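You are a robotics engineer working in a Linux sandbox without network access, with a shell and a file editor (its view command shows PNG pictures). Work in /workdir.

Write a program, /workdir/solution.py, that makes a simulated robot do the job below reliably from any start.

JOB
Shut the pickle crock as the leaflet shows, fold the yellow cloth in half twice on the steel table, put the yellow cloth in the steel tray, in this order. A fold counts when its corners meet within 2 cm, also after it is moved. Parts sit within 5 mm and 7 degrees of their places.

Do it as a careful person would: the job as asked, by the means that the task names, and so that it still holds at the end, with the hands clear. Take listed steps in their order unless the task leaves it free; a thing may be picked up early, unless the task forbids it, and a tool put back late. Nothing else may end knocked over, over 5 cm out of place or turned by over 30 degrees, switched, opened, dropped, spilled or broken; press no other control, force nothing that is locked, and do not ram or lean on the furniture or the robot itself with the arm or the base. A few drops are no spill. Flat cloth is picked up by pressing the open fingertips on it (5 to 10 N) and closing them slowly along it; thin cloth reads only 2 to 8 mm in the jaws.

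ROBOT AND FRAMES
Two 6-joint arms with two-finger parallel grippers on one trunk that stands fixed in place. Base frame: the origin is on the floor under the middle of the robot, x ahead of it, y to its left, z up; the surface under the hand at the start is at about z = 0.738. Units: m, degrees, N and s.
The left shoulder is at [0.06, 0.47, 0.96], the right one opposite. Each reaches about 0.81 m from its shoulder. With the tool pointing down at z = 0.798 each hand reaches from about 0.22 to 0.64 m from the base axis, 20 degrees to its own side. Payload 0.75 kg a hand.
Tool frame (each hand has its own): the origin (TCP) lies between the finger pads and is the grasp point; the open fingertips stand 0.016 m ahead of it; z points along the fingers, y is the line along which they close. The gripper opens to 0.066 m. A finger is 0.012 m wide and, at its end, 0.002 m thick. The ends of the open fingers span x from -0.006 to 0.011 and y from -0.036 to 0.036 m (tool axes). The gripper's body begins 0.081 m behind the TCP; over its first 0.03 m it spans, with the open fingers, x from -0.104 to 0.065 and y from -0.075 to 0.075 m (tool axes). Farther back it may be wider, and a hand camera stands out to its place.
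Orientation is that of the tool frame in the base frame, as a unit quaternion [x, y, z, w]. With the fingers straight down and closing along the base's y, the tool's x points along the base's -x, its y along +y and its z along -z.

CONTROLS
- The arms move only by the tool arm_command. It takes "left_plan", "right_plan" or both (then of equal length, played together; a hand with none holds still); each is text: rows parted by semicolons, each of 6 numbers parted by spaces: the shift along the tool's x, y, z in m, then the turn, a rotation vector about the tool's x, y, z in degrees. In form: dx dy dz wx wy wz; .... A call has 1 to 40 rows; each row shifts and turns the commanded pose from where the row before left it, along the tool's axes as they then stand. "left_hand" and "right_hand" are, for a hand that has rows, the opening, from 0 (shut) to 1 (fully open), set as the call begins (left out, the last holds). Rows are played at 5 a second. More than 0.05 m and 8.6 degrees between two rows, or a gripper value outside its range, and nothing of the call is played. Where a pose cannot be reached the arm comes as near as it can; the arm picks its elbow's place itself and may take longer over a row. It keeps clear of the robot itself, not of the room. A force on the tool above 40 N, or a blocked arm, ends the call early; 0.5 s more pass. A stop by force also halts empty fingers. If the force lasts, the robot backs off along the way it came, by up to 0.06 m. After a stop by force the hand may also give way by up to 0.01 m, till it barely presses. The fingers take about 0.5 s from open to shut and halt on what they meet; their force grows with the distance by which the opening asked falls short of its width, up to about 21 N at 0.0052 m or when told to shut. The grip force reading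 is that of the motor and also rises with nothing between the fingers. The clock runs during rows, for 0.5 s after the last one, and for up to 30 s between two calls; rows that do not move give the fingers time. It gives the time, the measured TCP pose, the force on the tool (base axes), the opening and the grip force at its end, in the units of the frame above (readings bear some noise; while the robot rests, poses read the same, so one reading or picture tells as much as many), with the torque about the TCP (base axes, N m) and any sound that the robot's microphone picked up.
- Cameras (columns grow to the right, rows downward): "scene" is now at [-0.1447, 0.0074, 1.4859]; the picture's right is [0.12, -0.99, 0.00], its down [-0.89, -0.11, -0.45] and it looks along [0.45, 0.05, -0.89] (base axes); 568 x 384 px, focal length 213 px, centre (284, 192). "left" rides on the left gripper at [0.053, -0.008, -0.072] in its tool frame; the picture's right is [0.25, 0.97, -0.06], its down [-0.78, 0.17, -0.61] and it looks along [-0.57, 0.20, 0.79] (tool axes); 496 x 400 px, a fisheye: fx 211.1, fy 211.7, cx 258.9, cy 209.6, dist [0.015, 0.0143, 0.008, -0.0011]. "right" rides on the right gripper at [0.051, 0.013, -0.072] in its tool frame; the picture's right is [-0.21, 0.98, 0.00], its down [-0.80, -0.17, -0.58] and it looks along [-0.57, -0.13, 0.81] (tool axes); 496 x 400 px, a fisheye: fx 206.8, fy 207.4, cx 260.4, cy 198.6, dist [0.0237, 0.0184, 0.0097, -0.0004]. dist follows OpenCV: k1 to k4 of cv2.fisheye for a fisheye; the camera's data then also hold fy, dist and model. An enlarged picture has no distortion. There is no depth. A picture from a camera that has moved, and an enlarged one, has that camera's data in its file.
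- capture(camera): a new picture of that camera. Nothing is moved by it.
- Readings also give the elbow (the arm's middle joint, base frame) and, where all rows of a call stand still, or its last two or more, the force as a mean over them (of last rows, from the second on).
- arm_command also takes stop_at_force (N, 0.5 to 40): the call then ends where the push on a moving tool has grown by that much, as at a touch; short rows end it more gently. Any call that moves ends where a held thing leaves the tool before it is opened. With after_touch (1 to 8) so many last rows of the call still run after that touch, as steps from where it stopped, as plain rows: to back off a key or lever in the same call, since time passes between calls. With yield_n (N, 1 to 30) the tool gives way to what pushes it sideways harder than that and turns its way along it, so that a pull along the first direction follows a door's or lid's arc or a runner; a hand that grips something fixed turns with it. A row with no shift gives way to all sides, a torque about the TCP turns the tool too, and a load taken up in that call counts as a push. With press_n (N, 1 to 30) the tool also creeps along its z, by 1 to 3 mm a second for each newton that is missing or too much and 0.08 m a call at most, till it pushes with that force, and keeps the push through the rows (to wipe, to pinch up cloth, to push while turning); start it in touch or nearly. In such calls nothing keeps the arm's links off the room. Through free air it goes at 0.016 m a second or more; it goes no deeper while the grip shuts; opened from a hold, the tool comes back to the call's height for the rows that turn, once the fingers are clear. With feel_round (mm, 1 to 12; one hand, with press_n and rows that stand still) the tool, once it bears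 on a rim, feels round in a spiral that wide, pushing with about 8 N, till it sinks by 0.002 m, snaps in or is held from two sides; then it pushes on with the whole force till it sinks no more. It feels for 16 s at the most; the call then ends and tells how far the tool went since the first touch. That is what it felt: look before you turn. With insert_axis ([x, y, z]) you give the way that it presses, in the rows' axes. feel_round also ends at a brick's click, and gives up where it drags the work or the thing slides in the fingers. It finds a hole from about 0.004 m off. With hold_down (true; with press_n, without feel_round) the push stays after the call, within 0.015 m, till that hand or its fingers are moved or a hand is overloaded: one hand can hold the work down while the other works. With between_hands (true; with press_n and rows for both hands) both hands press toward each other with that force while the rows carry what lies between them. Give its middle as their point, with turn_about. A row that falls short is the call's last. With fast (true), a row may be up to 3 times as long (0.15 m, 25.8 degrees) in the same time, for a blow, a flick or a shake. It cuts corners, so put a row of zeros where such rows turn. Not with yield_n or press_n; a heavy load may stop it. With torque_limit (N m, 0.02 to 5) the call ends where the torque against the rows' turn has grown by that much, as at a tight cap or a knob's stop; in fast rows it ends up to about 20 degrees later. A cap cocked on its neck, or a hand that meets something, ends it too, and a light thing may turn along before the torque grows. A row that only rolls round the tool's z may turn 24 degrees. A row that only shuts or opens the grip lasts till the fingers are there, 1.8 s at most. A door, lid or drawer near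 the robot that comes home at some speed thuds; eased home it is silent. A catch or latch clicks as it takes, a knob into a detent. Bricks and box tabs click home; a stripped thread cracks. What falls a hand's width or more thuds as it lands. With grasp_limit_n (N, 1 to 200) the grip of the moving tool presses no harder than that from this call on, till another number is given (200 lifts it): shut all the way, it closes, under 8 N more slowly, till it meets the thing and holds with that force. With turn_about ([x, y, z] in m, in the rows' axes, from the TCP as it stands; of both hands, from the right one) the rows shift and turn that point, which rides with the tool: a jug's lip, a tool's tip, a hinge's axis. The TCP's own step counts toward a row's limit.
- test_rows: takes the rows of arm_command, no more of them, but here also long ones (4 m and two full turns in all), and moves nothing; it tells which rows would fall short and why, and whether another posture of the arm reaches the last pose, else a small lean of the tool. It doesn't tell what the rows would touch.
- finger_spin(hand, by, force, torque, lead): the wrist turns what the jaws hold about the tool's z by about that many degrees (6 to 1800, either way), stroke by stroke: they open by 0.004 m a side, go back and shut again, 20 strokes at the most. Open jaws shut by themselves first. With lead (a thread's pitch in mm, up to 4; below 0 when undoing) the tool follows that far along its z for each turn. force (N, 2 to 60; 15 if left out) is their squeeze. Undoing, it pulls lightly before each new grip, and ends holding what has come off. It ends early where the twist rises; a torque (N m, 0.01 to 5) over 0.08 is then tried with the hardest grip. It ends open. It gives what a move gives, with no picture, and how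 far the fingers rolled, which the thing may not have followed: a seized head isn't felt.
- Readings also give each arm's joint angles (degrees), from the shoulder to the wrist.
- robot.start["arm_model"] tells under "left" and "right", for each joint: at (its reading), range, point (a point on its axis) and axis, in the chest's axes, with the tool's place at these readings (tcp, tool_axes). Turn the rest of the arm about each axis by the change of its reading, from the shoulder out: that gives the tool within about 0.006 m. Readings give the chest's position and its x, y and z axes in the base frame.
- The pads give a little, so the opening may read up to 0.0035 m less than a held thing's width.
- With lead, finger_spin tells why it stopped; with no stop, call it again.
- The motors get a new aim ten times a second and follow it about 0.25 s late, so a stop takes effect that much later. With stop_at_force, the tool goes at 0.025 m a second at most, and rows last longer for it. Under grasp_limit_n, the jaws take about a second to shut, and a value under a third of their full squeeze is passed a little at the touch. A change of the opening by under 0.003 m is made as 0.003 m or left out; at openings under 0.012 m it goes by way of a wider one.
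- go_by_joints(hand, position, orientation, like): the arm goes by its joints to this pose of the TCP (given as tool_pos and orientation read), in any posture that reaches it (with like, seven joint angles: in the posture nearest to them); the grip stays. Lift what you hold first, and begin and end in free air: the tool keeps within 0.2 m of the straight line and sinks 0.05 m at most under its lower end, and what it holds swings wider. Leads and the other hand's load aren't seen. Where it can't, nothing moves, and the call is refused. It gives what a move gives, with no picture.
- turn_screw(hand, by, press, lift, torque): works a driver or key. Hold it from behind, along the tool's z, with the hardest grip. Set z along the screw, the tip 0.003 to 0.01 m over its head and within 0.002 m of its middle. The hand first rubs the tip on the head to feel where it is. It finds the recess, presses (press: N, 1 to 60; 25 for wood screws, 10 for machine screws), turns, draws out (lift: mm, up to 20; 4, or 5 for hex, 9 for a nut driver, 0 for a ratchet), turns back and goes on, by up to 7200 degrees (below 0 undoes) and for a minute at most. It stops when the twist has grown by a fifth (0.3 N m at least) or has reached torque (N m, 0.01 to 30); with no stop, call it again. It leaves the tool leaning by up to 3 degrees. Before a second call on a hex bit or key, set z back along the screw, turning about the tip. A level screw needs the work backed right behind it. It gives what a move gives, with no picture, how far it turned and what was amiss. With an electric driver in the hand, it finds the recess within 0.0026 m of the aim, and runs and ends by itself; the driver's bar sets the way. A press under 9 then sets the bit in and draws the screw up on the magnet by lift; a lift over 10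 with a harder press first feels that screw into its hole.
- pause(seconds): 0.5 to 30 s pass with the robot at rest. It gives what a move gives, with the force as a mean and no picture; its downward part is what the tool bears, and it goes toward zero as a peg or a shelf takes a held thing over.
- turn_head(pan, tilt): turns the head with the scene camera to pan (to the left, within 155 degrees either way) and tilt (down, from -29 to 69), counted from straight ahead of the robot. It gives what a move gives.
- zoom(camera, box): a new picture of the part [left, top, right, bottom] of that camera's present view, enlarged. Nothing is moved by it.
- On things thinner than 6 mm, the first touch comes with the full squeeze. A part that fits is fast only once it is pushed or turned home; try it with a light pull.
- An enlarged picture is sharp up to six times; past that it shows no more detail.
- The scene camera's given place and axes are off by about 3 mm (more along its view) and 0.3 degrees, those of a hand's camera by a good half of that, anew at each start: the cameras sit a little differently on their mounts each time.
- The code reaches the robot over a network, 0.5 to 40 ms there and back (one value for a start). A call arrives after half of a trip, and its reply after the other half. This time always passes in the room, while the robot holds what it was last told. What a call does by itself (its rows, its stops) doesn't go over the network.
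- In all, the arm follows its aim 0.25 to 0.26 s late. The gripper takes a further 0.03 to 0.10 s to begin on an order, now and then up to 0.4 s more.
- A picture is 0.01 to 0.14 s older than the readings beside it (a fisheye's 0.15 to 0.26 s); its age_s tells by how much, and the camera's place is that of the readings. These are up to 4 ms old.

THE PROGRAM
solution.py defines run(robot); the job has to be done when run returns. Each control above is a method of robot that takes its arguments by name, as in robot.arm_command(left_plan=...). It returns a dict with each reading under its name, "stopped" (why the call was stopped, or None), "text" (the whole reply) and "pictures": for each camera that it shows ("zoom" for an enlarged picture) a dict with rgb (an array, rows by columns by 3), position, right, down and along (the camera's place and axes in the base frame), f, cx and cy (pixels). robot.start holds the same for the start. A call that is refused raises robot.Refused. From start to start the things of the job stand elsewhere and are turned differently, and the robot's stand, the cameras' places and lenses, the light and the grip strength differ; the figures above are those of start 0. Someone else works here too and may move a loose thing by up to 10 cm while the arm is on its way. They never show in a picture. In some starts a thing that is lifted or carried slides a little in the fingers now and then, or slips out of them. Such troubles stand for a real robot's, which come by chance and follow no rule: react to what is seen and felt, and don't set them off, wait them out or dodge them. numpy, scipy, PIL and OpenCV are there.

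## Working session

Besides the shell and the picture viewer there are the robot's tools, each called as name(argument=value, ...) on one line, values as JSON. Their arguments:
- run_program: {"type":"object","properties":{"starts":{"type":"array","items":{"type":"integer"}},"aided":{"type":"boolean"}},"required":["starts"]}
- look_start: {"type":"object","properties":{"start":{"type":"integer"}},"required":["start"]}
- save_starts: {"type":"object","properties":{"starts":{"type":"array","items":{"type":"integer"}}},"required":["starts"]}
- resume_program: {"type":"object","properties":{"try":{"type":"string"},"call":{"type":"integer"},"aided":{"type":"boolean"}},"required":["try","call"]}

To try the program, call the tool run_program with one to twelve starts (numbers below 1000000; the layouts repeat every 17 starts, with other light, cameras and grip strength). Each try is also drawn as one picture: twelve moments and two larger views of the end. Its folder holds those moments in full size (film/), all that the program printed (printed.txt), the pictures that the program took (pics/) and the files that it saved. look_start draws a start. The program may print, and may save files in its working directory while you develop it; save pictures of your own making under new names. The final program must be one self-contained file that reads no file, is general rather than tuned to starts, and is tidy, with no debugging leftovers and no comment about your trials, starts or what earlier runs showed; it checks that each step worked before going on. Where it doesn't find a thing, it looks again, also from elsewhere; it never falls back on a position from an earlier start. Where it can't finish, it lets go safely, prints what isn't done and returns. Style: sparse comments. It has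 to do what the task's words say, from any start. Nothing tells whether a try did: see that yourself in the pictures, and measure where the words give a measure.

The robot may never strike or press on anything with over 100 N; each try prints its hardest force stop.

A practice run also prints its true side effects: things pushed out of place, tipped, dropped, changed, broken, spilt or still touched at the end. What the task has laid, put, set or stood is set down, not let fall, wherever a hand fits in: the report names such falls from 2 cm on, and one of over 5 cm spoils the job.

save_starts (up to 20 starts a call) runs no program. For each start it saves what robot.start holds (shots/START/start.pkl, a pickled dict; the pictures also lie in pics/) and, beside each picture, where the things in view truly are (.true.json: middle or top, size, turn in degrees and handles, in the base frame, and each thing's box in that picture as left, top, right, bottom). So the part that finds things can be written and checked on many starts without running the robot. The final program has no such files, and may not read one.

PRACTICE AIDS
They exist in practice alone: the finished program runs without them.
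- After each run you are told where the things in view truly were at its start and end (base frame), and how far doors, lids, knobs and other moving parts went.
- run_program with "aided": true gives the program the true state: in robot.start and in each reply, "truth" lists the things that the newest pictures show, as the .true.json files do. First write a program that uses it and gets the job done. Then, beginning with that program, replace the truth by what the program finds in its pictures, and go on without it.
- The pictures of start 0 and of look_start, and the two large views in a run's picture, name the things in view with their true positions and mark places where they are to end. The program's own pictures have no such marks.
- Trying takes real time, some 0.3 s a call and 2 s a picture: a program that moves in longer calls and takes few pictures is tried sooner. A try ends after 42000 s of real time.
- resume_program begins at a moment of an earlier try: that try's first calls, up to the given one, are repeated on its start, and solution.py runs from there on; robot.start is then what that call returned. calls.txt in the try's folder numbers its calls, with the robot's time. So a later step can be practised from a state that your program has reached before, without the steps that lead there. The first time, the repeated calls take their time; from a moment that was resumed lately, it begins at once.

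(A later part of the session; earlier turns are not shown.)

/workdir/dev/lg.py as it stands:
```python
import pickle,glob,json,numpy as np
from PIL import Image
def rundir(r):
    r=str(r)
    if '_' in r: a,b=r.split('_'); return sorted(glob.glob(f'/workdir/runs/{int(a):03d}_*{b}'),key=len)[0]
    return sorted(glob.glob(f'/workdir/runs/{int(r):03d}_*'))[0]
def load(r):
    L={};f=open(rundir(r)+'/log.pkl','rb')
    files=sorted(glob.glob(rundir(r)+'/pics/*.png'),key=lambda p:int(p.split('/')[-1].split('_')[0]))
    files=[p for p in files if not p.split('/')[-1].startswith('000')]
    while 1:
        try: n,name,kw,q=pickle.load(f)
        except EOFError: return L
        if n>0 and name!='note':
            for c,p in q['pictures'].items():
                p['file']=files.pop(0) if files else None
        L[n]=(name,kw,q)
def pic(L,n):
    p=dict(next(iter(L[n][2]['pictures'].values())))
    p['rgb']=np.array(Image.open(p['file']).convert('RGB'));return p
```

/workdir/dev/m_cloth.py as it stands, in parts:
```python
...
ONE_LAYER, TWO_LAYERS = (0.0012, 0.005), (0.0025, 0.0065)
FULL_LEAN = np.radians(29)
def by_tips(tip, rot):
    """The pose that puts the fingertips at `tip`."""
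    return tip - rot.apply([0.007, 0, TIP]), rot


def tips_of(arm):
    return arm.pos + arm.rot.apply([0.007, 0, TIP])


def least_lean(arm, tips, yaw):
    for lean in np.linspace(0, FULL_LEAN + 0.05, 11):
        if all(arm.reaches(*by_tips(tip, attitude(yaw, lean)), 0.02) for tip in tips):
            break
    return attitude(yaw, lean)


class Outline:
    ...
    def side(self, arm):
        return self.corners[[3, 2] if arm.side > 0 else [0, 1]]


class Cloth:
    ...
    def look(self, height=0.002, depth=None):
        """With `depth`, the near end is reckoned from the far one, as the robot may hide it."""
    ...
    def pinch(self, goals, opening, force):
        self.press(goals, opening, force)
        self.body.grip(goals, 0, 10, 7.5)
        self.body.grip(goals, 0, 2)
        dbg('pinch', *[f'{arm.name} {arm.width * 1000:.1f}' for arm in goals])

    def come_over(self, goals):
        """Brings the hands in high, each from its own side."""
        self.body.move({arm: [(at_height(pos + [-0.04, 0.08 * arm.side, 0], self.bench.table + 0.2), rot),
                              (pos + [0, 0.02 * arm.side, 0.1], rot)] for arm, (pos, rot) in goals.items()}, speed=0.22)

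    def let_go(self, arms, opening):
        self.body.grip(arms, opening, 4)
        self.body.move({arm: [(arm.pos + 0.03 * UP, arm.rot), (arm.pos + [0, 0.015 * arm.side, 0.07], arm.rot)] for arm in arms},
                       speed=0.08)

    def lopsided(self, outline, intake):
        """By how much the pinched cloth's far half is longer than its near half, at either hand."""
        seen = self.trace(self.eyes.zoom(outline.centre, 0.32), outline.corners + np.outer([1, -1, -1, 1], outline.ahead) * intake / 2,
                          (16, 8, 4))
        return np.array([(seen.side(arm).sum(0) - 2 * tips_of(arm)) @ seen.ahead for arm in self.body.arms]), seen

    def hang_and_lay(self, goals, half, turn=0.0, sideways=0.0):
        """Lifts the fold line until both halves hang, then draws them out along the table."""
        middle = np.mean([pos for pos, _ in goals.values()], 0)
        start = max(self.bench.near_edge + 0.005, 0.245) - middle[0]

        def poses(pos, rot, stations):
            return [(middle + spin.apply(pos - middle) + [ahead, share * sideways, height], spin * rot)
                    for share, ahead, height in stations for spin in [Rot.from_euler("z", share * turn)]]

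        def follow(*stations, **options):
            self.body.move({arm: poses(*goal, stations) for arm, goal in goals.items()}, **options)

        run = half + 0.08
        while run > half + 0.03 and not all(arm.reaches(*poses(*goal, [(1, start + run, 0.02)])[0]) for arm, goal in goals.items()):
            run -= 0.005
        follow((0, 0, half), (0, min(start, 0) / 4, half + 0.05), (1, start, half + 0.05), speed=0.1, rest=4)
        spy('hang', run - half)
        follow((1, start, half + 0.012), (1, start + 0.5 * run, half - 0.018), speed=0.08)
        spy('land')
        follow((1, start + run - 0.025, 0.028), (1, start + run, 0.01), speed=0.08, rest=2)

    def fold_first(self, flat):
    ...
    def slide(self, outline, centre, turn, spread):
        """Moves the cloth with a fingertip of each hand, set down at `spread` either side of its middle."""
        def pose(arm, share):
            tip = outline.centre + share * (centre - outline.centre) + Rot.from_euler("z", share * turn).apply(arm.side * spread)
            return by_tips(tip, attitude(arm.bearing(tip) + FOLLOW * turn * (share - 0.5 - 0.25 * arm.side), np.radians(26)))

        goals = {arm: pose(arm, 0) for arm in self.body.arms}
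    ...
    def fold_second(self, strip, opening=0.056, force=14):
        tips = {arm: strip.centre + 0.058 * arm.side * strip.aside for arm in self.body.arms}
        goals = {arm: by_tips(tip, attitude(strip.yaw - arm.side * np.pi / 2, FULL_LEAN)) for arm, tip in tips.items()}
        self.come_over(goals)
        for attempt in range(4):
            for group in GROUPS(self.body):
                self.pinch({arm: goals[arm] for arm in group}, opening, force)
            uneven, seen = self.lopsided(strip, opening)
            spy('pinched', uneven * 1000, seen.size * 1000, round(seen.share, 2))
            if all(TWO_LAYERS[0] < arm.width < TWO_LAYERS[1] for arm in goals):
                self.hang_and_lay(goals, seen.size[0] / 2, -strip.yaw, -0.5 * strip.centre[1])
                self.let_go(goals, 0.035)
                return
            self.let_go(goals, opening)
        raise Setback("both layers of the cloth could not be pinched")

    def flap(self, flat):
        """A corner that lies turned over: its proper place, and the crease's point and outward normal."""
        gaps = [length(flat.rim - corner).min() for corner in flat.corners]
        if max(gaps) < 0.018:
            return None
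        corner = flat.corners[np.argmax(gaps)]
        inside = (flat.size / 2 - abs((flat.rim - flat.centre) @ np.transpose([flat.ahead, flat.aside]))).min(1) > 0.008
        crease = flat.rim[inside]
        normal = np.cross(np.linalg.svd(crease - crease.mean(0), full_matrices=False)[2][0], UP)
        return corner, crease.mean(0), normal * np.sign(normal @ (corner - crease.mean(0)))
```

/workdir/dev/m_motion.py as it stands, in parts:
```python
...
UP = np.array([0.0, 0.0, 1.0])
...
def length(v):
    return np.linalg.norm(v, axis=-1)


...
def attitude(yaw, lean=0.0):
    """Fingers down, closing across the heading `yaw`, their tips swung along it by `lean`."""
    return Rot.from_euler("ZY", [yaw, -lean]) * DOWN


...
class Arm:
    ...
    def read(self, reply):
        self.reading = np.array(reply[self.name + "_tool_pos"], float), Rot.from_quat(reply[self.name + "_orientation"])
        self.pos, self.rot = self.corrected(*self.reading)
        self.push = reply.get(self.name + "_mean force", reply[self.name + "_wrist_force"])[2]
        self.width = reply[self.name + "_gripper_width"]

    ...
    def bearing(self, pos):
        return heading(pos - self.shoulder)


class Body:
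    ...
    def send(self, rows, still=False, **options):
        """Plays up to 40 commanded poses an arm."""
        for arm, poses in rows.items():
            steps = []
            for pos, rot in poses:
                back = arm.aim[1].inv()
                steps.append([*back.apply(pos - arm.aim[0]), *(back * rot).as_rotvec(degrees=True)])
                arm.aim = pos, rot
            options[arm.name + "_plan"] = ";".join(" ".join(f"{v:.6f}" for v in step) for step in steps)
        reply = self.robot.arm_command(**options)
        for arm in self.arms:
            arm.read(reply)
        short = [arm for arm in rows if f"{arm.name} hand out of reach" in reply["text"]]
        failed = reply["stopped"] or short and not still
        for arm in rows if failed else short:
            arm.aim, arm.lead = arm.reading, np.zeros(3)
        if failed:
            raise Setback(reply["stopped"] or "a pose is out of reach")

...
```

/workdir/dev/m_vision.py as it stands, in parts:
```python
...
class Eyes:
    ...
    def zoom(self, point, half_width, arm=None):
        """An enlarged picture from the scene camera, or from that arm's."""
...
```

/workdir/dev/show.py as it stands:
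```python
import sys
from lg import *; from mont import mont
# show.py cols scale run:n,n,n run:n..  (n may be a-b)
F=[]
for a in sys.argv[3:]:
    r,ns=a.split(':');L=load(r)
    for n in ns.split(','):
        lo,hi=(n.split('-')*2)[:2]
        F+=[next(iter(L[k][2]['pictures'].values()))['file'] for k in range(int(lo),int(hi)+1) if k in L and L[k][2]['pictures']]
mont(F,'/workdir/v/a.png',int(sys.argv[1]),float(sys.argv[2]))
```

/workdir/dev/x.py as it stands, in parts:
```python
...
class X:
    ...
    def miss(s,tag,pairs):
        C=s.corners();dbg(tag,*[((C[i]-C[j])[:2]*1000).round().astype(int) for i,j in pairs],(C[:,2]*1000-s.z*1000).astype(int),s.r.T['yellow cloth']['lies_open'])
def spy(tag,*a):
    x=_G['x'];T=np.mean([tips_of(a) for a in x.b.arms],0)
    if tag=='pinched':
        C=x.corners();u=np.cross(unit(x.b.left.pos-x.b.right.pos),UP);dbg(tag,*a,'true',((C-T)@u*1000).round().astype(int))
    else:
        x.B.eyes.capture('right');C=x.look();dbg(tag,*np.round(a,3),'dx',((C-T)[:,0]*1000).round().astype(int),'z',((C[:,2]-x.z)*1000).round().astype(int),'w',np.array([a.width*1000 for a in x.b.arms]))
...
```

run_program(starts=[0,1,2,3,4,9,13], aided=true)

```text
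start 0: the program ran to its end; ended at 197 s after 119 calls; force stops 0; side effects: drying cloth is still touched; picture: runs/023_start0/film.png
truly, at the start (base frame, m): wooden disc middle [0.398, 0.345, 0.767], turned -89.0 degrees; stone ring middle [0.528, 0.217, 0.755], turned -78.0 degrees; stone ring middle [0.599, 0.233, 0.752], turned -84.0 degrees; crock lid middle [0.32, 0.242, 0.767], turned -89.0 degrees; yellow cloth middle [0.428, -0.04, 0.739], its own corners [[0.29, 0.163, 0.739], [0.27, -0.233, 0.743], [0.568, -0.244, 0.739], [0.584, 0.153, 0.739]], 100% lying open; steel table top [0.585, -0.041, 0.738], turned -89.0 degrees; cloth tray top [0.464, -0.397, 0.742], turned -103.0 degrees; crock work board middle [0.423, 0.291, 0.742], turned -89.0 degrees; pickle crock middle [0.525, 0.335, 0.796], turned -89.0 degrees
truly, at the end (base frame, m): wooden disc middle [0.398, 0.345, 0.767], turned -89.0 degrees; stone ring middle [0.528, 0.217, 0.755], turned -78.0 degrees; stone ring middle [0.599, 0.233, 0.752], turned -84.0 degrees; crock lid middle [0.32, 0.242, 0.767], turned -89.0 degrees; yellow cloth middle [0.397, -0.004, 0.743], its own corners [[0.557, 0.085, 0.741], [0.218, 0.055, 0.746], [0.221, 0.054, 0.739], [0.569, 0.077, 0.739]], 43% lying open; steel table top [0.585, -0.041, 0.738], turned -89.0 degrees; cloth tray top [0.464, -0.397, 0.742], turned -103.0 degrees; crock work board middle [0.423, 0.291, 0.742], turned -89.0 degrees; steel tray middle [0.464, -0.397, 0.749], turned -103.0 degrees; pickle crock middle [0.525, 0.335, 0.796], turned -89.0 degrees; pickle crock leaflet middle [0.78, -0.05, 0.871], turned -95.0 degrees

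start 1: the program ran to its end; ended at 26 s after 26 calls; force stops 0; side effects: none; picture: runs/023_start1/film.png
truly, at the start (base frame, m): wooden disc middle [0.422, 0.33, 0.776], turned -90.0 degrees; stone ring middle [0.445, 0.195, 0.764], turned -114.0 degrees; stone ring middle [0.554, 0.188, 0.764], turned -104.0 degrees; crock lid middle [0.342, 0.228, 0.776], turned -90.0 degrees; yellow cloth middle [0.468, -0.052, 0.749], its own corners [[0.306, 0.135, 0.748], [0.509, -0.113, 0.749], [0.602, -0.261, 0.748], [0.603, 0.138, 0.749]], 84% lying open; steel table top [0.6, -0.061, 0.747], turned -90.0 degrees; cloth tray top [0.442, -0.417, 0.751], turned -91.0 degrees; crock work board middle [0.446, 0.274, 0.751], turned -90.0 degrees; pickle crock middle [0.549, 0.316, 0.805], turned -90.0 degrees; steel tray middle [0.442, -0.417, 0.758], turned -91.0 degrees
truly, at the end (base frame, m): wooden disc middle [0.422, 0.33, 0.776], turned -90.0 degrees; stone ring middle [0.445, 0.195, 0.764], turned -114.0 degrees; stone ring middle [0.554, 0.188, 0.764], turned -104.0 degrees; crock lid middle [0.342, 0.228, 0.776], turned -90.0 degrees; yellow cloth middle [0.468, -0.052, 0.749], its own corners [[0.306, 0.135, 0.748], [0.509, -0.113, 0.749], [0.602, -0.261, 0.748], [0.603, 0.138, 0.749]], 84% lying open; steel table top [0.6, -0.061, 0.747], turned -90.0 degrees; cloth tray top [0.442, -0.417, 0.751], turned -91.0 degrees; steel tray middle [0.442, -0.417, 0.758], turned -91.0 degrees; pickle crock leaflet middle [0.78, 0.067, 0.88], turned -102.0 degrees; pickle crock middle [0.549, 0.316, 0.805], turned -90.0 degrees; crock work board middle [0.446, 0.274, 0.751], turned -90.0 degrees

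start 2: the program ran to its end; ended at 59 s after 46 calls; force stops 0; side effects: none; picture: runs/023_start2/film.png
truly, at the start (base frame, m): wooden disc middle [0.351, 0.365, 0.764], turned -114.0 degrees; stone ring middle [0.422, 0.167, 0.752], turned -15.0 degrees; stone ring middle [0.685, 0.168, 0.744], turned 126.0 degrees; crock lid middle [0.323, 0.223, 0.764], turned -92.0 degrees; yellow cloth middle [0.417, -0.063, 0.739], its own corners [[0.287, 0.134, 0.737], [0.271, -0.264, 0.74], [0.393, -0.135, 0.738], [0.582, 0.124, 0.737]], 87% lying open; steel table top [0.57, -0.075, 0.736], turned -92.0 degrees; cloth tray top [0.421, -0.4, 0.74], turned -85.0 degrees; pickle crock middle [0.533, 0.304, 0.793], turned -92.0 degrees; crock work board middle [0.429, 0.266, 0.74], turned -92.0 degrees
truly, at the end (base frame, m): wooden disc middle [0.351, 0.365, 0.764], turned -114.0 degrees; stone ring middle [0.422, 0.167, 0.752], turned -15.0 degrees; stone ring middle [0.685, 0.168, 0.744], turned 126.0 degrees; crock lid middle [0.323, 0.223, 0.764], turned -92.0 degrees; yellow cloth middle [0.48, -0.129, 0.747], its own corners [[0.306, 0.013, 0.737], [0.362, -0.289, 0.737], [0.483, -0.189, 0.798], [0.597, 0.067, 0.737]], 70% lying open; steel table top [0.57, -0.075, 0.736], turned -92.0 degrees; cloth tray top [0.421, -0.4, 0.74], turned -85.0 degrees; pickle crock leaflet middle [0.714, -0.127, 0.869], turned -86.0 degrees; steel tray middle [0.421, -0.4, 0.747], turned -85.0 degrees; pickle crock middle [0.533, 0.304, 0.793], turned -92.0 degrees; crock work board middle [0.429, 0.266, 0.74], turned -92.0 degrees

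start 3: the program ran to its end; ended at 154 s after 99 calls; force stops 0; side effects: none; picture: runs/023_start3/film.png
truly, at the start (base frame, m): wooden disc middle [0.399, 0.475, 0.763], turned 176.0 degrees; stone ring middle [0.506, 0.306, 0.751], turned -91.0 degrees; stone ring middle [0.57, 0.29, 0.751], turned -165.0 degrees; crock lid middle [0.355, 0.323, 0.763], turned -85.0 degrees; yellow cloth middle [0.515, 0.042, 0.735], its own corners [[0.351, 0.224, 0.735], [0.387, -0.171, 0.739], [0.683, -0.141, 0.735], [0.644, 0.254, 0.736]], 100% lying open; steel table top [0.637, 0.058, 0.735], turned -85.0 degrees; cloth tray top [0.548, -0.275, 0.739], turned -81.0 degrees; crock work board middle [0.454, 0.379, 0.739], turned -85.0 degrees; pickle crock middle [0.553, 0.429, 0.792], turned -85.0 degrees; steel tray middle [0.548, -0.275, 0.746], turned -81.0 degrees
truly, at the end (base frame, m): wooden disc middle [0.399, 0.475, 0.763], turned 176.0 degrees; stone ring middle [0.506, 0.306, 0.751], turned -91.0 degrees; stone ring middle [0.57, 0.29, 0.751], turned -165.0 degrees; crock lid middle [0.355, 0.323, 0.763], turned -85.0 degrees; yellow cloth middle [0.46, 0.009, 0.739], its own corners [[0.389, 0.073, 0.735], [0.375, 0.101, 0.739], [0.375, 0.101, 0.735], [0.375, 0.032, 0.735]], 27% lying open; steel table top [0.637, 0.058, 0.735], turned -85.0 degrees; cloth tray top [0.548, -0.275, 0.739], turned -81.0 degrees; pickle crock middle [0.553, 0.429, 0.792], turned -85.0 degrees; crock work board middle [0.454, 0.379, 0.739], turned -85.0 degrees

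start 4: the program ran to its end; ended at 275 s after 158 calls; force stops 0; side effects: none; picture: runs/023_start4/film.png
truly, at the start (base frame, m): wooden disc middle [0.449, 0.383, 0.765], turned -85.0 degrees; stone ring middle [0.465, 0.249, 0.753], turned 122.0 degrees; stone ring middle [0.652, 0.248, 0.751], turned 105.0 degrees; crock lid middle [0.379, 0.274, 0.765], turned -85.0 degrees; yellow cloth middle [0.555, -0.011, 0.737], its own corners [[0.394, 0.175, 0.737], [0.422, -0.221, 0.741], [0.719, -0.196, 0.737], [0.687, 0.2, 0.737]], 100% lying open; steel table top [0.664, 0.012, 0.736], turned -85.0 degrees; cloth tray top [0.581, -0.352, 0.74], turned -100.0 degrees; crock work board middle [0.478, 0.33, 0.74], turned -85.0 degrees; pickle crock middle [0.576, 0.382, 0.794], turned -85.0 degrees
truly, at the end (base frame, m): wooden disc middle [0.449, 0.383, 0.765], turned -85.0 degrees; stone ring middle [0.465, 0.249, 0.753], turned 122.0 degrees; stone ring middle [0.652, 0.248, 0.751], turned 105.0 degrees; crock lid middle [0.379, 0.274, 0.765], turned -85.0 degrees; yellow cloth middle [0.462, -0.015, 0.741], its own corners [[0.379, 0.013, 0.737], [0.397, 0.101, 0.742], [0.392, 0.102, 0.737], [0.357, -0.012, 0.737]], 30% lying open; steel table top [0.664, 0.012, 0.736], turned -85.0 degrees; cloth tray top [0.581, -0.352, 0.74], turned -100.0 degrees; pickle crock middle [0.576, 0.382, 0.794], turned -85.0 degrees; crock work board middle [0.478, 0.33, 0.74], turned -85.0 degrees; steel tray middle [0.581, -0.352, 0.747], turned -100.0 degrees

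start 9: the program ran to its end; ended at 267 s after 153 calls; force stops 0; side effects: none; picture: runs/023_start9/film.png
truly, at the start (base frame, m): wooden disc middle [0.426, 0.297, 0.767], turned -110.0 degrees; stone ring middle [0.441, 0.129, 0.755], turned -9.0 degrees; stone ring middle [0.627, 0.124, 0.751], turned 57.0 degrees; crock lid middle [0.338, 0.17, 0.767], turned -95.0 degrees; yellow cloth middle [0.425, -0.126, 0.739], its own corners [[0.296, 0.083, 0.739], [0.258, -0.312, 0.743], [0.555, -0.337, 0.739], [0.59, 0.059, 0.74]], 100% lying open; steel table top [0.569, -0.141, 0.738], turned -95.0 degrees; cloth tray top [0.423, -0.456, 0.742], turned -94.0 degrees; crock work board middle [0.446, 0.207, 0.742], turned -95.0 degrees; pickle crock middle [0.552, 0.239, 0.796], turned -95.0 degrees; steel tray middle [0.423, -0.456, 0.749], turned -94.0 degrees; pickle crock leaflet middle [0.761, -0.095, 0.871], turned -95.0 degrees
truly, at the end (base frame, m): wooden disc middle [0.426, 0.297, 0.767], turned -110.0 degrees; stone ring middle [0.441, 0.129, 0.755], turned -9.0 degrees; stone ring middle [0.627, 0.124, 0.751], turned 57.0 degrees; crock lid middle [0.338, 0.17, 0.767], turned -95.0 degrees; yellow cloth middle [0.386, -0.04, 0.741], its own corners [[0.551, 0.051, 0.739], [0.198, 0.025, 0.736], [0.2, 0.022, 0.732], [0.579, 0.032, 0.739]], 49% lying open; steel table top [0.569, -0.141, 0.738], turned -95.0 degrees; cloth tray top [0.423, -0.456, 0.742], turned -94.0 degrees; crock work board middle [0.446, 0.207, 0.742], turned -95.0 degrees; pickle crock middle [0.552, 0.239, 0.796], turned -95.0 degrees; steel tray middle [0.423, -0.456, 0.749], turned -94.0 degrees; pickle crock leaflet middle [0.761, -0.095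, 0.871], turned -95.0 degrees

start 13: the program ran to its end; ended at 295 s after 169 calls; force stops 0; side effects: none; picture: runs/023_start13/film.png
truly, at the start (base frame, m): wooden disc middle [0.327, 0.364, 0.776], turned 174.0 degrees; stone ring middle [0.47, 0.175, 0.764], turned 171.0 degrees; stone ring middle [0.6, 0.15, 0.756], turned -88.0 degrees; crock lid middle [0.292, 0.224, 0.776], turned -88.0 degrees; yellow cloth middle [0.404, -0.069, 0.748], its own corners [[0.25, 0.122, 0.748], [0.263, -0.275, 0.752], [0.561, -0.261, 0.748], [0.544, 0.136, 0.748]], 100% lying open; steel table top [0.562, -0.053, 0.747], turned -88.0 degrees; cloth tray top [0.453, -0.405, 0.751], turned -96.0 degrees; crock work board middle [0.394, 0.275, 0.751], turned -88.0 degrees; pickle crock middle [0.495, 0.321, 0.805], turned -88.0 degrees
truly, at the end (base frame, m): wooden disc middle [0.327, 0.364, 0.776], turned 174.0 degrees; stone ring middle [0.47, 0.175, 0.764], turned 171.0 degrees; stone ring middle [0.6, 0.15, 0.756], turned -88.0 degrees; crock lid middle [0.292, 0.224, 0.776], turned -88.0 degrees; yellow cloth middle [0.388, -0.026, 0.75], its own corners [[0.559, 0.052, 0.748], [0.198, 0.031, 0.754], [0.198, 0.031, 0.748], [0.592, 0.021, 0.748]], 48% lying open; steel table top [0.562, -0.053, 0.747], turned -88.0 degrees; cloth tray top [0.453, -0.405, 0.751], turned -96.0 degrees; crock work board middle [0.394, 0.275, 0.751], turned -88.0 degrees; pickle crock middle [0.495, 0.321, 0.805], turned -88.0 degrees; steel tray middle [0.453, -0.405, 0.758], turned -96.0 degrees; pickle crock leaflet middle [0.779, 0.045, 0.88], turned -93.0 degrees
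```

```bash
cd /workdir/dev; ./dd 23 0 1 2 3 4 9 13
```

```text
== 0
25 look [430.3 -40.8] [300.  397.7] -2.0 0.86
39 pinch left 2.2 right 2.7
40 pinched [-6.1  6.2] [268.5 387.7] 0.57 true [-134 -132  126  125]
43 hang 0.08 dx [  6 -17  -7   9] z [47 46 45 47] w [2.2 2.4]
46 land dx [-55 -60 -55 -47] z [1 2 1 1] w [2.2 2.4]
52 look [398.6 -40.6] [154.7 396.8] -0.2 0.98
52 FOLD1 [8 3] [4 1] [2 8 1 1] 0.51
66 slid [5.65, 8.23]
71 look [409.6 -24.5] [384.5 149.6] 8.2 0.74
71 TURNED [ 5 -4] [ 2 -5] [2 7 0 1] 0.5
84 pinch left 11.9 right 10.0
85 pinched [-25.1  -6.6] [350.5 143.2] 0.58 true [ 161 -190 -188  164]
86 STOP ["left hand out of reach, approached as far as the arm can: row 1 (row 1: the arm can't take that pose from this posture; short by 0.0 m and 4.0 degrees)"]
100 pinch left 12.7 right 9.7
101 pinched [-26.5 -11.4] [349.1 142.2] 0.57 true [ 148 -192 -189  162]
102 STOP ["left hand out of reach, approached as far as the arm can: row 1 (row 1: the arm can't take that pose from this posture; short by 0.0 m and 3.0 degrees)"]
119 STOP stopped in row 2 (right hand): the held thing left the tool; the commanded pose is now the measured one
119 ENING for arm in arms})
              ^^^^^^^^^^^^^^^^^^^^^^^^^^^^^^^^^^^^^^^^^^^^^^^^^^^^^^^^^^^^^^^
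  File "solution.py", line 165, in send
    raise Setback(reply["stopped"] or "a pose is out of reach")
<run_path>.Setback: stopped in row 2 (right hand): the held thing left the tool; the commanded pose is now the measured one

== 1
25 look [457.4 -71.4] [303.1 398. ] -0.6 0.59
25 flap [ 535.8 -107.4  751.8] [[ 509.7 -122.1  751.8]
 [ 602.7 -270.1  750.8]]
26 STOP ['right hand out of reach, approached as far as the arm can: row 12 (row 12: the arm is stretched; short by 0.025 m and 0.0 degrees)']
26 n move
    self.send({arm: poses[first:first + 40] for arm, poses in rows.items()}, **options)
    ~~~~~~~~~^^^^^^^^^^^^^^^^^^^^^^^^^^^^^^^^^^^^^^^^^^^^^^^^^^^^^^^^^^^^^^^^^^^^^^^^^^
  File "solution.py", line 165, in send
    raise Setback(reply["stopped"] or "a pose is out of reach")
<run_path>.Setback: a pose is out of reach

== 2
25 look [428.3 -69.5] [301.8 394.9] -0.7 0.66
25 flap [ 415.7 -137.5  739.4] [[ 267.1 -266.1  741.4]
 [ 389.1 -137.1  739.4]]
36 pinch right 3.0
45 look [ 480.3 -130.3] [283.9 342.5] 8.7 0.67
45 flap [ 646.9 -232.1  739.4] [[ 358.1 -291.1  738.4]
 [ 479.1 -191.1  799.4]]
46 STOP ['right hand out of reach, approached as far as the arm can: row 13 (row 13: the arm is stretched; short by 0.016 m and 0.0 degrees)']
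46 n move
    self.send({arm: poses[first:first + 40] for arm, poses in rows.items()}, **options)
    ~~~~~~~~~^^^^^^^^^^^^^^^^^^^^^^^^^^^^^^^^^^^^^^^^^^^^^^^^^^^^^^^^^^^^^^^^^^^^^^^^^^
  File "solution.py", line 165, in send
    raise Setback(reply["stopped"] or "a pose is out of reach")
<run_path>.Setback: a pose is out of reach

== 3
25 look [517.8  45.6] [299.5 395.7] 5.8 0.85
41 pinch left 2.1 right 2.1
42 pinched [-5.5  2.7] [265.5 391.9] 0.61 true [-134 -130  129  128]
45 hang 0.08 dx [ 1 -4  7  3] z [41 44 44 42] w [2.1 1.8]
48 land dx [-46 -53 -48 -42] z [1 2 0 0] w [2.1 1.8]
54 look [436.6  46.1] [145.7 393.5] -1.2 0.89
54 FOLD1 [3 3] [4 0] [2 6 0 0] 0.51
68 slid [8.94, 7.51]
73 look [462.8  15. ] [391.7 143. ] 9.1 0.84
73 TURNED [ 4 -2] [ 1 -4] [ 2  1 -4  0] 0.49
86 pinch left 4.2 right 3.5
87 pinched [  9.5 -21.9] [337.3 143.3] 0.48 true [ 174 -152 -161  178]
90 hang 0.08 dx [ 8 -9 -6  4] z [35 49 48 19] w [3.8 3.5]
93 land dx [-25 -44 -42 -40] z [0 2 0 0] w [3.8 3.5]
99 look [460.7   9.6] [205.8 160.6] -4.6 0.7
99 FOLD2 [-14  28] [-14  28] [-14 -41] [0 4 0 0] 0.27
== 4
25 look [558.   -2.7] [299.9 397.7] 5.1 0.85
38 pinch left 4.6 right 4.6
39 pinched [-5.2  3.9] [268.1 390.6] 0.66 true [-138 -133  126  124]
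42 hang 0.08 dx [ 9 -5  7 13] z [43 45 45 44] w [1.9 1.9]
45 land dx [-41 -48 -45 -36] z [1 3 1 1] w [1.9 1.9]
51 look [463.2  -1.1] [146.  393.9] -1.1 0.84
51 FOLD1 [4 3] [3 0] [2 6 1 1] 0.51
62 slid [8.82, 5.78]
67 look [481.   -5.8] [390.8 135.2] 6.4 0.84
67 TURNED [ 4 -3] [ 1 -4] [ 2  0 -4  1] 0.47
79 pinch right 3.3
90 pinch left 10.1
91 pinched [21.7 -7.2] [345.5 145.7] 0.54 true [ 179 -163 -162  181]
92 STOP ["right hand out of reach, approached as far as the arm can: row 1 (row 1: the arm can't take that pose from this posture; short by 0.0 m and 4.0 degrees)"]
107 pinch right 2.6
118 pinch left 10.6
119 pinched [  8.3 -23. ] [341.8 141.8] 0.58 true [ 170 -165 -165  172]
120 STOP ["right hand out of reach, approached as far as the arm can: row 1 (row 1: the arm can't take that pose from this posture; short by 0.0 m and 4.0 degrees)"]
134 pinch right 4.7
145 pinch left 4.2
146 pinched [ 17.8 -31.4] [343.3 143.7] 0.54 true [ 170 -161 -162  176]
149 hang 0.055 dx [  0 -36 -25  -3] z [37 63 57 19] w [3.9 2.7]
152 land dx [-50 -15 -15 -79] z [ 1 10  2  1] w [3.9 2.7]
158 look [451.3 -20.4] [214.6 191.1] -18.8 0.47
158 FOLD2 [18 88] [13 89] [-22 -25] [1 6 1 1] 0.3
== 9
25 look [ 429.5 -134.3] [300.8 401.6] -4.8 0.97
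38 pinch left 7.0 right 2.1
39 pinched [ 0.2 -1.4] [270.9 389.5] 0.53 true [-133 -136  123  126]
44 look [ 429.5 -134. ] [298.7 399.6] -5.2 0.89
59 pinch left 2.1 right 3.8
60 pinched [-2.7 -0.9] [270.6 390. ] 0.52 true [-134 -134  123  126]
63 hang 0.08 dx [ 0  0 14  1] z [40 50 49 41] w [2.1 1.8]
66 land dx [-53 -52 -44 -44] z [1 2 1 1] w [2.1 1.8]
72 look [ 395.6 -132.7] [153.5 396.9] 0.2 0.87
72 FOLD1 [7 4] [6 0] [2 7 1 1] 0.51
83 slid [9.21, 6.51]
88 look [407.1 -39.5] [392.4 143.5] 9.7 0.73
88 TURNED [ 1 -2] [ 1 -6] [ 2  4 -1  1] 0.49
102 pinch left 8.0 right 2.8
103 pinched [ -8.2 -17.2] [342.8 144.2] 0.63 true [ 161 -175 -175  166]
104 STOP ["right hand out of reach, approached as far as the arm can: row 1 (row 1: the arm can't take that pose from this posture; short by 0.0 m and 3.0 degrees)"]
118 pinch left 10.9 right 6.6
119 pinched [-20.5 -34.3] [345.7 142.4] 0.5 true [ 154 -178 -177  156]
120 STOP ["right hand out of reach, approached as far as the arm can: row 1 (row 1: the arm can't take that pose from this posture; short by 0.0 m and 3.0 degrees)"]
134 pinch left 10.1 right 3.2
135 pinched [-18.8 -41.4] [336.1 146.3] 0.55 true [ 140 -178 -177  161]
136 STOP ["right hand out of reach, approached as far as the arm can: row 1 (row 1: the arm can't take that pose from this posture; short by 0.0 m and 3.0 degrees)"]
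150 pinch left 7.3 right 8.8
151 pinched [ -9.3 -46.5] [336.2 147.3] 0.57 true [ 140 -172 -171  164]
152 STOP ["right hand out of reach, approached as far as the arm can: row 1 (row 1: the arm can't take that pose from this posture; short by 0.0 m and 3.0 degrees)"]
153 ^^^^^^^^^^
  File "solution.py", line 786, in main
    c.fold_second(strip);c.look(.008);x.miss('FOLD2',[(1,0),(2,0),(3,0)])
    ~~~~~~~~~~~~~^^^^^^^
  File "solution.py", line 709, in fold_second
    raise Setback("both layers of the cloth could not be pinched")
<run_path>.Setback: both layers of the cloth could not be pinched

== 13
25 look [406.  -70.6] [300.4 398.4] 2.7 0.82
38 pinch left 2.0 right 2.3
39 pinched [-0.4 -0.4] [268.2 395.9] 0.55 true [-133 -134  124  127]
42 hang 0.08 dx [-1 -5  2  1] z [39 46 45 39] w [2.  2.3]
45 land dx [-51 -55 -53 -44] z [1 3 1 1] w [2.  2.3]
51 look [389.8 -68.8] [148.2 395.2] -1.7 0.85
51 FOLD1 [5 3] [1 1] [2 7 1 1] 0.51
62 slid [5.42, 6.76]
67 look [389.  -35.5] [396.7 147.4] 8.3 0.61
67 TURNED [ 3 -2] [ 1 -1] [2 7 1 1] 0.49
77 pinch right 3.0
90 pinch left 11.2
91 pinched [ 9.2 -1.9] [343.6 140.9] 0.57 true [ 174 -170 -171  179]
103 pinch right 8.6
115 pinch left 5.4
116 pinched [  9.5 -17.1] [337. 143.] 0.57 true [ 159 -165 -166  178]
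128 pinch right 1.8
139 pinch left 3.2
140 pinched [-7.8 -9.9] [329.5 141. ] 0.59 true [ 157 -165 -165  183]
153 pinch right 1.4
166 pinch left 6.1
167 pinched [ -6.8 -19.6] [332.6 154.7] 0.42 true [ 155 -162 -162  184]
169 ^^^^^^^^^^
  File "solution.py", line 786, in main
    c.fold_second(strip);c.look(.008);x.miss('FOLD2',[(1,0),(2,0),(3,0)])
    ~~~~~~~~~~~~~^^^^^^^
  File "solution.py", line 709, in fold_second
    raise Setback("both layers of the cloth could not be pinched")
<run_path>.Setback: both layers of the cloth could not be pinched
```

```bash
cd /workdir/dev; python show.py 3 0.85 23_start3:73,87,89,90,92,93,99 23_start0:85 23_start2:38
```

```text
(no output)
```

View /workdir/v/a.png

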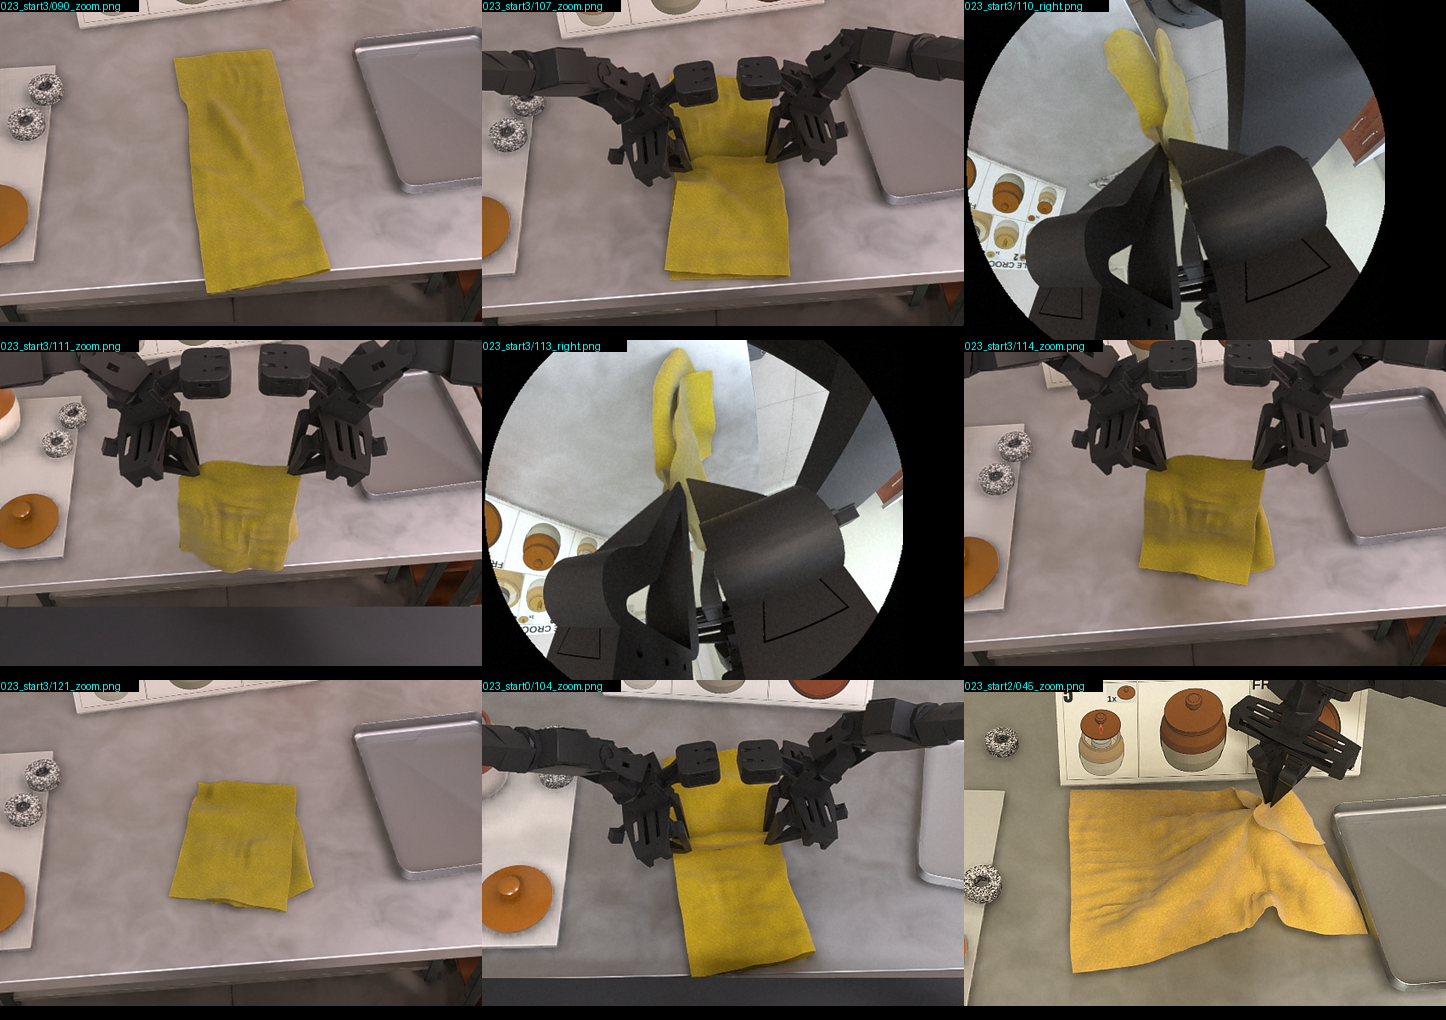

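```bash
cd /workdir/dev; python - <<'EOF'
from lg import *
L=load('23_start9');print(L[104][2]['text'][:700])
p='/workdir/dev/m_cloth.py';s=open(p).read()
s=s.replace('''            tip = outline.centre + share * (centre - outline.centre) + Rot.from_euler("z", share * turn).apply(arm.side * spread)
            return by_tips(tip, attitude(arm.bearing(tip) + FOLLOW * turn * (share - 0.5 - 0.25 * arm.side), np.radians(26)))
''','''            spin = Rot.from_euler("z", share * turn)
            tip = outline.centre + share * (centre - outline.centre) + spin.apply(arm.side * spread * (1 + 0.02 * share))
            return by_tips(tip, spin * attitude(np.radians(70 - 45 * arm.side), np.radians(26)))
''')
a=s.index('    def flap(self')
s=s[:a]+'''    def spread_out(self, flat, end):
        """Hangs the cloth up by its near (-1) or far (1) edge, so that it falls open, and lays it down again."""
        tips = {arm: flat.side(arm)[max(end, 0)] - 0.02 * end * flat.ahead - 0.04 * arm.side * flat.aside for arm in self.body.arms}
        goals = {arm: by_tips(tip, least_lean(arm, [tip, tip + 0.1 * UP], flat.yaw)) for arm, tip in tips.items()}
        self.come_over(goals)
        self.pinch(goals, 0.04, 11)
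        if all(arm.width > ONE_LAYER[0] for arm in goals):
            goals = {arm: by_tips(tip, attitude(flat.yaw, FULL_LEAN)) for arm, tip in tips.items()}
            self.hang_and_lay(goals, flat.size[0] - 0.02, -flat.yaw, slack=0.05)
        self.let_go(goals, 0.04)
'''
s=s.replace('turn=0.0, sideways=0.0):','turn, sideways=0.0, slack=0.08):').replace('run = half + 0.08','run = half + slack')
s=s.replace('''        follow((0, 0, half), (0, min(start, 0) / 4, half + 0.05), (1,''','''        follow((0, rise * half, half), (0, rise * half + min(start, 0) / 4, half + 0.05), (1,''').replace('slack=0.08):','slack=0.08, rise=0.0):').replace('slack=0.05)','slack=0.05, rise=-0.4 * end)')
a=s.index('        for attempt in range(4):\n            for group');b=s.index('    def spread_out')
s=s[:a]+'''        for group in GROUPS(self.body):
            self.pinch({arm: goals[arm] for arm in group}, opening, force)
        for arm in goals: self.eyes.zoom(tips_of(arm), 0.05, arm)
        uneven, seen = self.lopsided(strip, opening)
        spy('pinched', uneven * 1000, seen.size * 1000, round(seen.share, 2))
        self.hang_and_lay(goals, seen.size[0] / 2, -strip.yaw, -0.5 * strip.centre[1])
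        self.let_go(goals, 0.035)

'''+s[b:]
s=s.replace("        spy('land')\n","")
open(p,'w').write(s)
p='/workdir/dev/m_motion.py';s=open(p).read()
s=s.replace('''        if failed:
            raise''','''        if failed and not still:
            raise''')
open(p,'w').write(s)
EOF
cat > t18.py <<'EOF'
def main(x):
    global GROUPS
    c=x.c;flat=c.look()
    op,F,both={0:(.044,11,1),3:(.044,15,1),4:(.05,8,1),9:(.056,11,1),13:(.064,11,1),5:(.05,11,1),7:(.064,15,1),1:(.056,14,1),2:(.056,8,1)}[x.sid]
    GROUPS=(lambda b:[b.arms]) if both else (lambda b:[[b.right],[b.left]])
    for k in range(2):
        gaps=[length(flat.rim-q).min() for q in flat.corners]
        if max(gaps)>.02: c.spread_out(flat,1 if np.argmax(gaps) in (0,3) else -1);flat=c.look();x.miss('SPREAD',[])
    c.fold_first(flat);strip=c.look(.004);x.miss('FOLD1',[(3,0),(2,1)])
    c.slide(strip,np.array([np.clip(x.B.near_edge+.19,.40,.48),np.clip(.5*flat.centre[1],-.03,.03),strip.centre[2]]),-np.pi/2-strip.yaw,.095*strip.aside-.04*strip.ahead)
    strip=c.look(.004,flat.size[1]);x.miss('TURNED',[(3,0),(2,1)])
    c.fold_second(strip,op,F);c.look(.008);x.miss(f'FOLD2 {op} {F}',[(1,0),(2,0),(3,0)])
EOF
./mk t18.py
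```

```text
clock: 174.5
left_tool_pos: [0.3904, 0.0208, 0.7569]
left_orientation: [0.659, 0.713, -0.147, 0.191]
left_wrist_force: [-1.4, 1.0, 17.5]
left_mean force: [-1.71, 1.16, 17.62]
left_ft_torque: [0.0, -0.15, 0.05]
left_gripper_width: 0.0546
left_grip_force: 0.0
left_joint angles: [48.6, 44.3, 0.0, 87.4, 31.9, 27.8, -62.7]
left_elbow: [0.2269, 0.2808, 1.1331]
right_tool_pos: [0.4199, -0.0966, 0.7601]
right_orientation: [0.721, -0.642, -0.196, -0.174]
right_wrist_force: [0.5, 0.5, 0.8]
right_mean force: [-0.08, 0.1, 0.84]
right_ft_torque: [-0.02, -0.02, -0.03]
right_gripper_width: 0.0563
right_grip_force: 0.0
right_joint angles: [36.3, 42.4, 0.0, 91.8, 44.7, 38.7, -94.3]
right_elbow: [0.2579, -0.3
```

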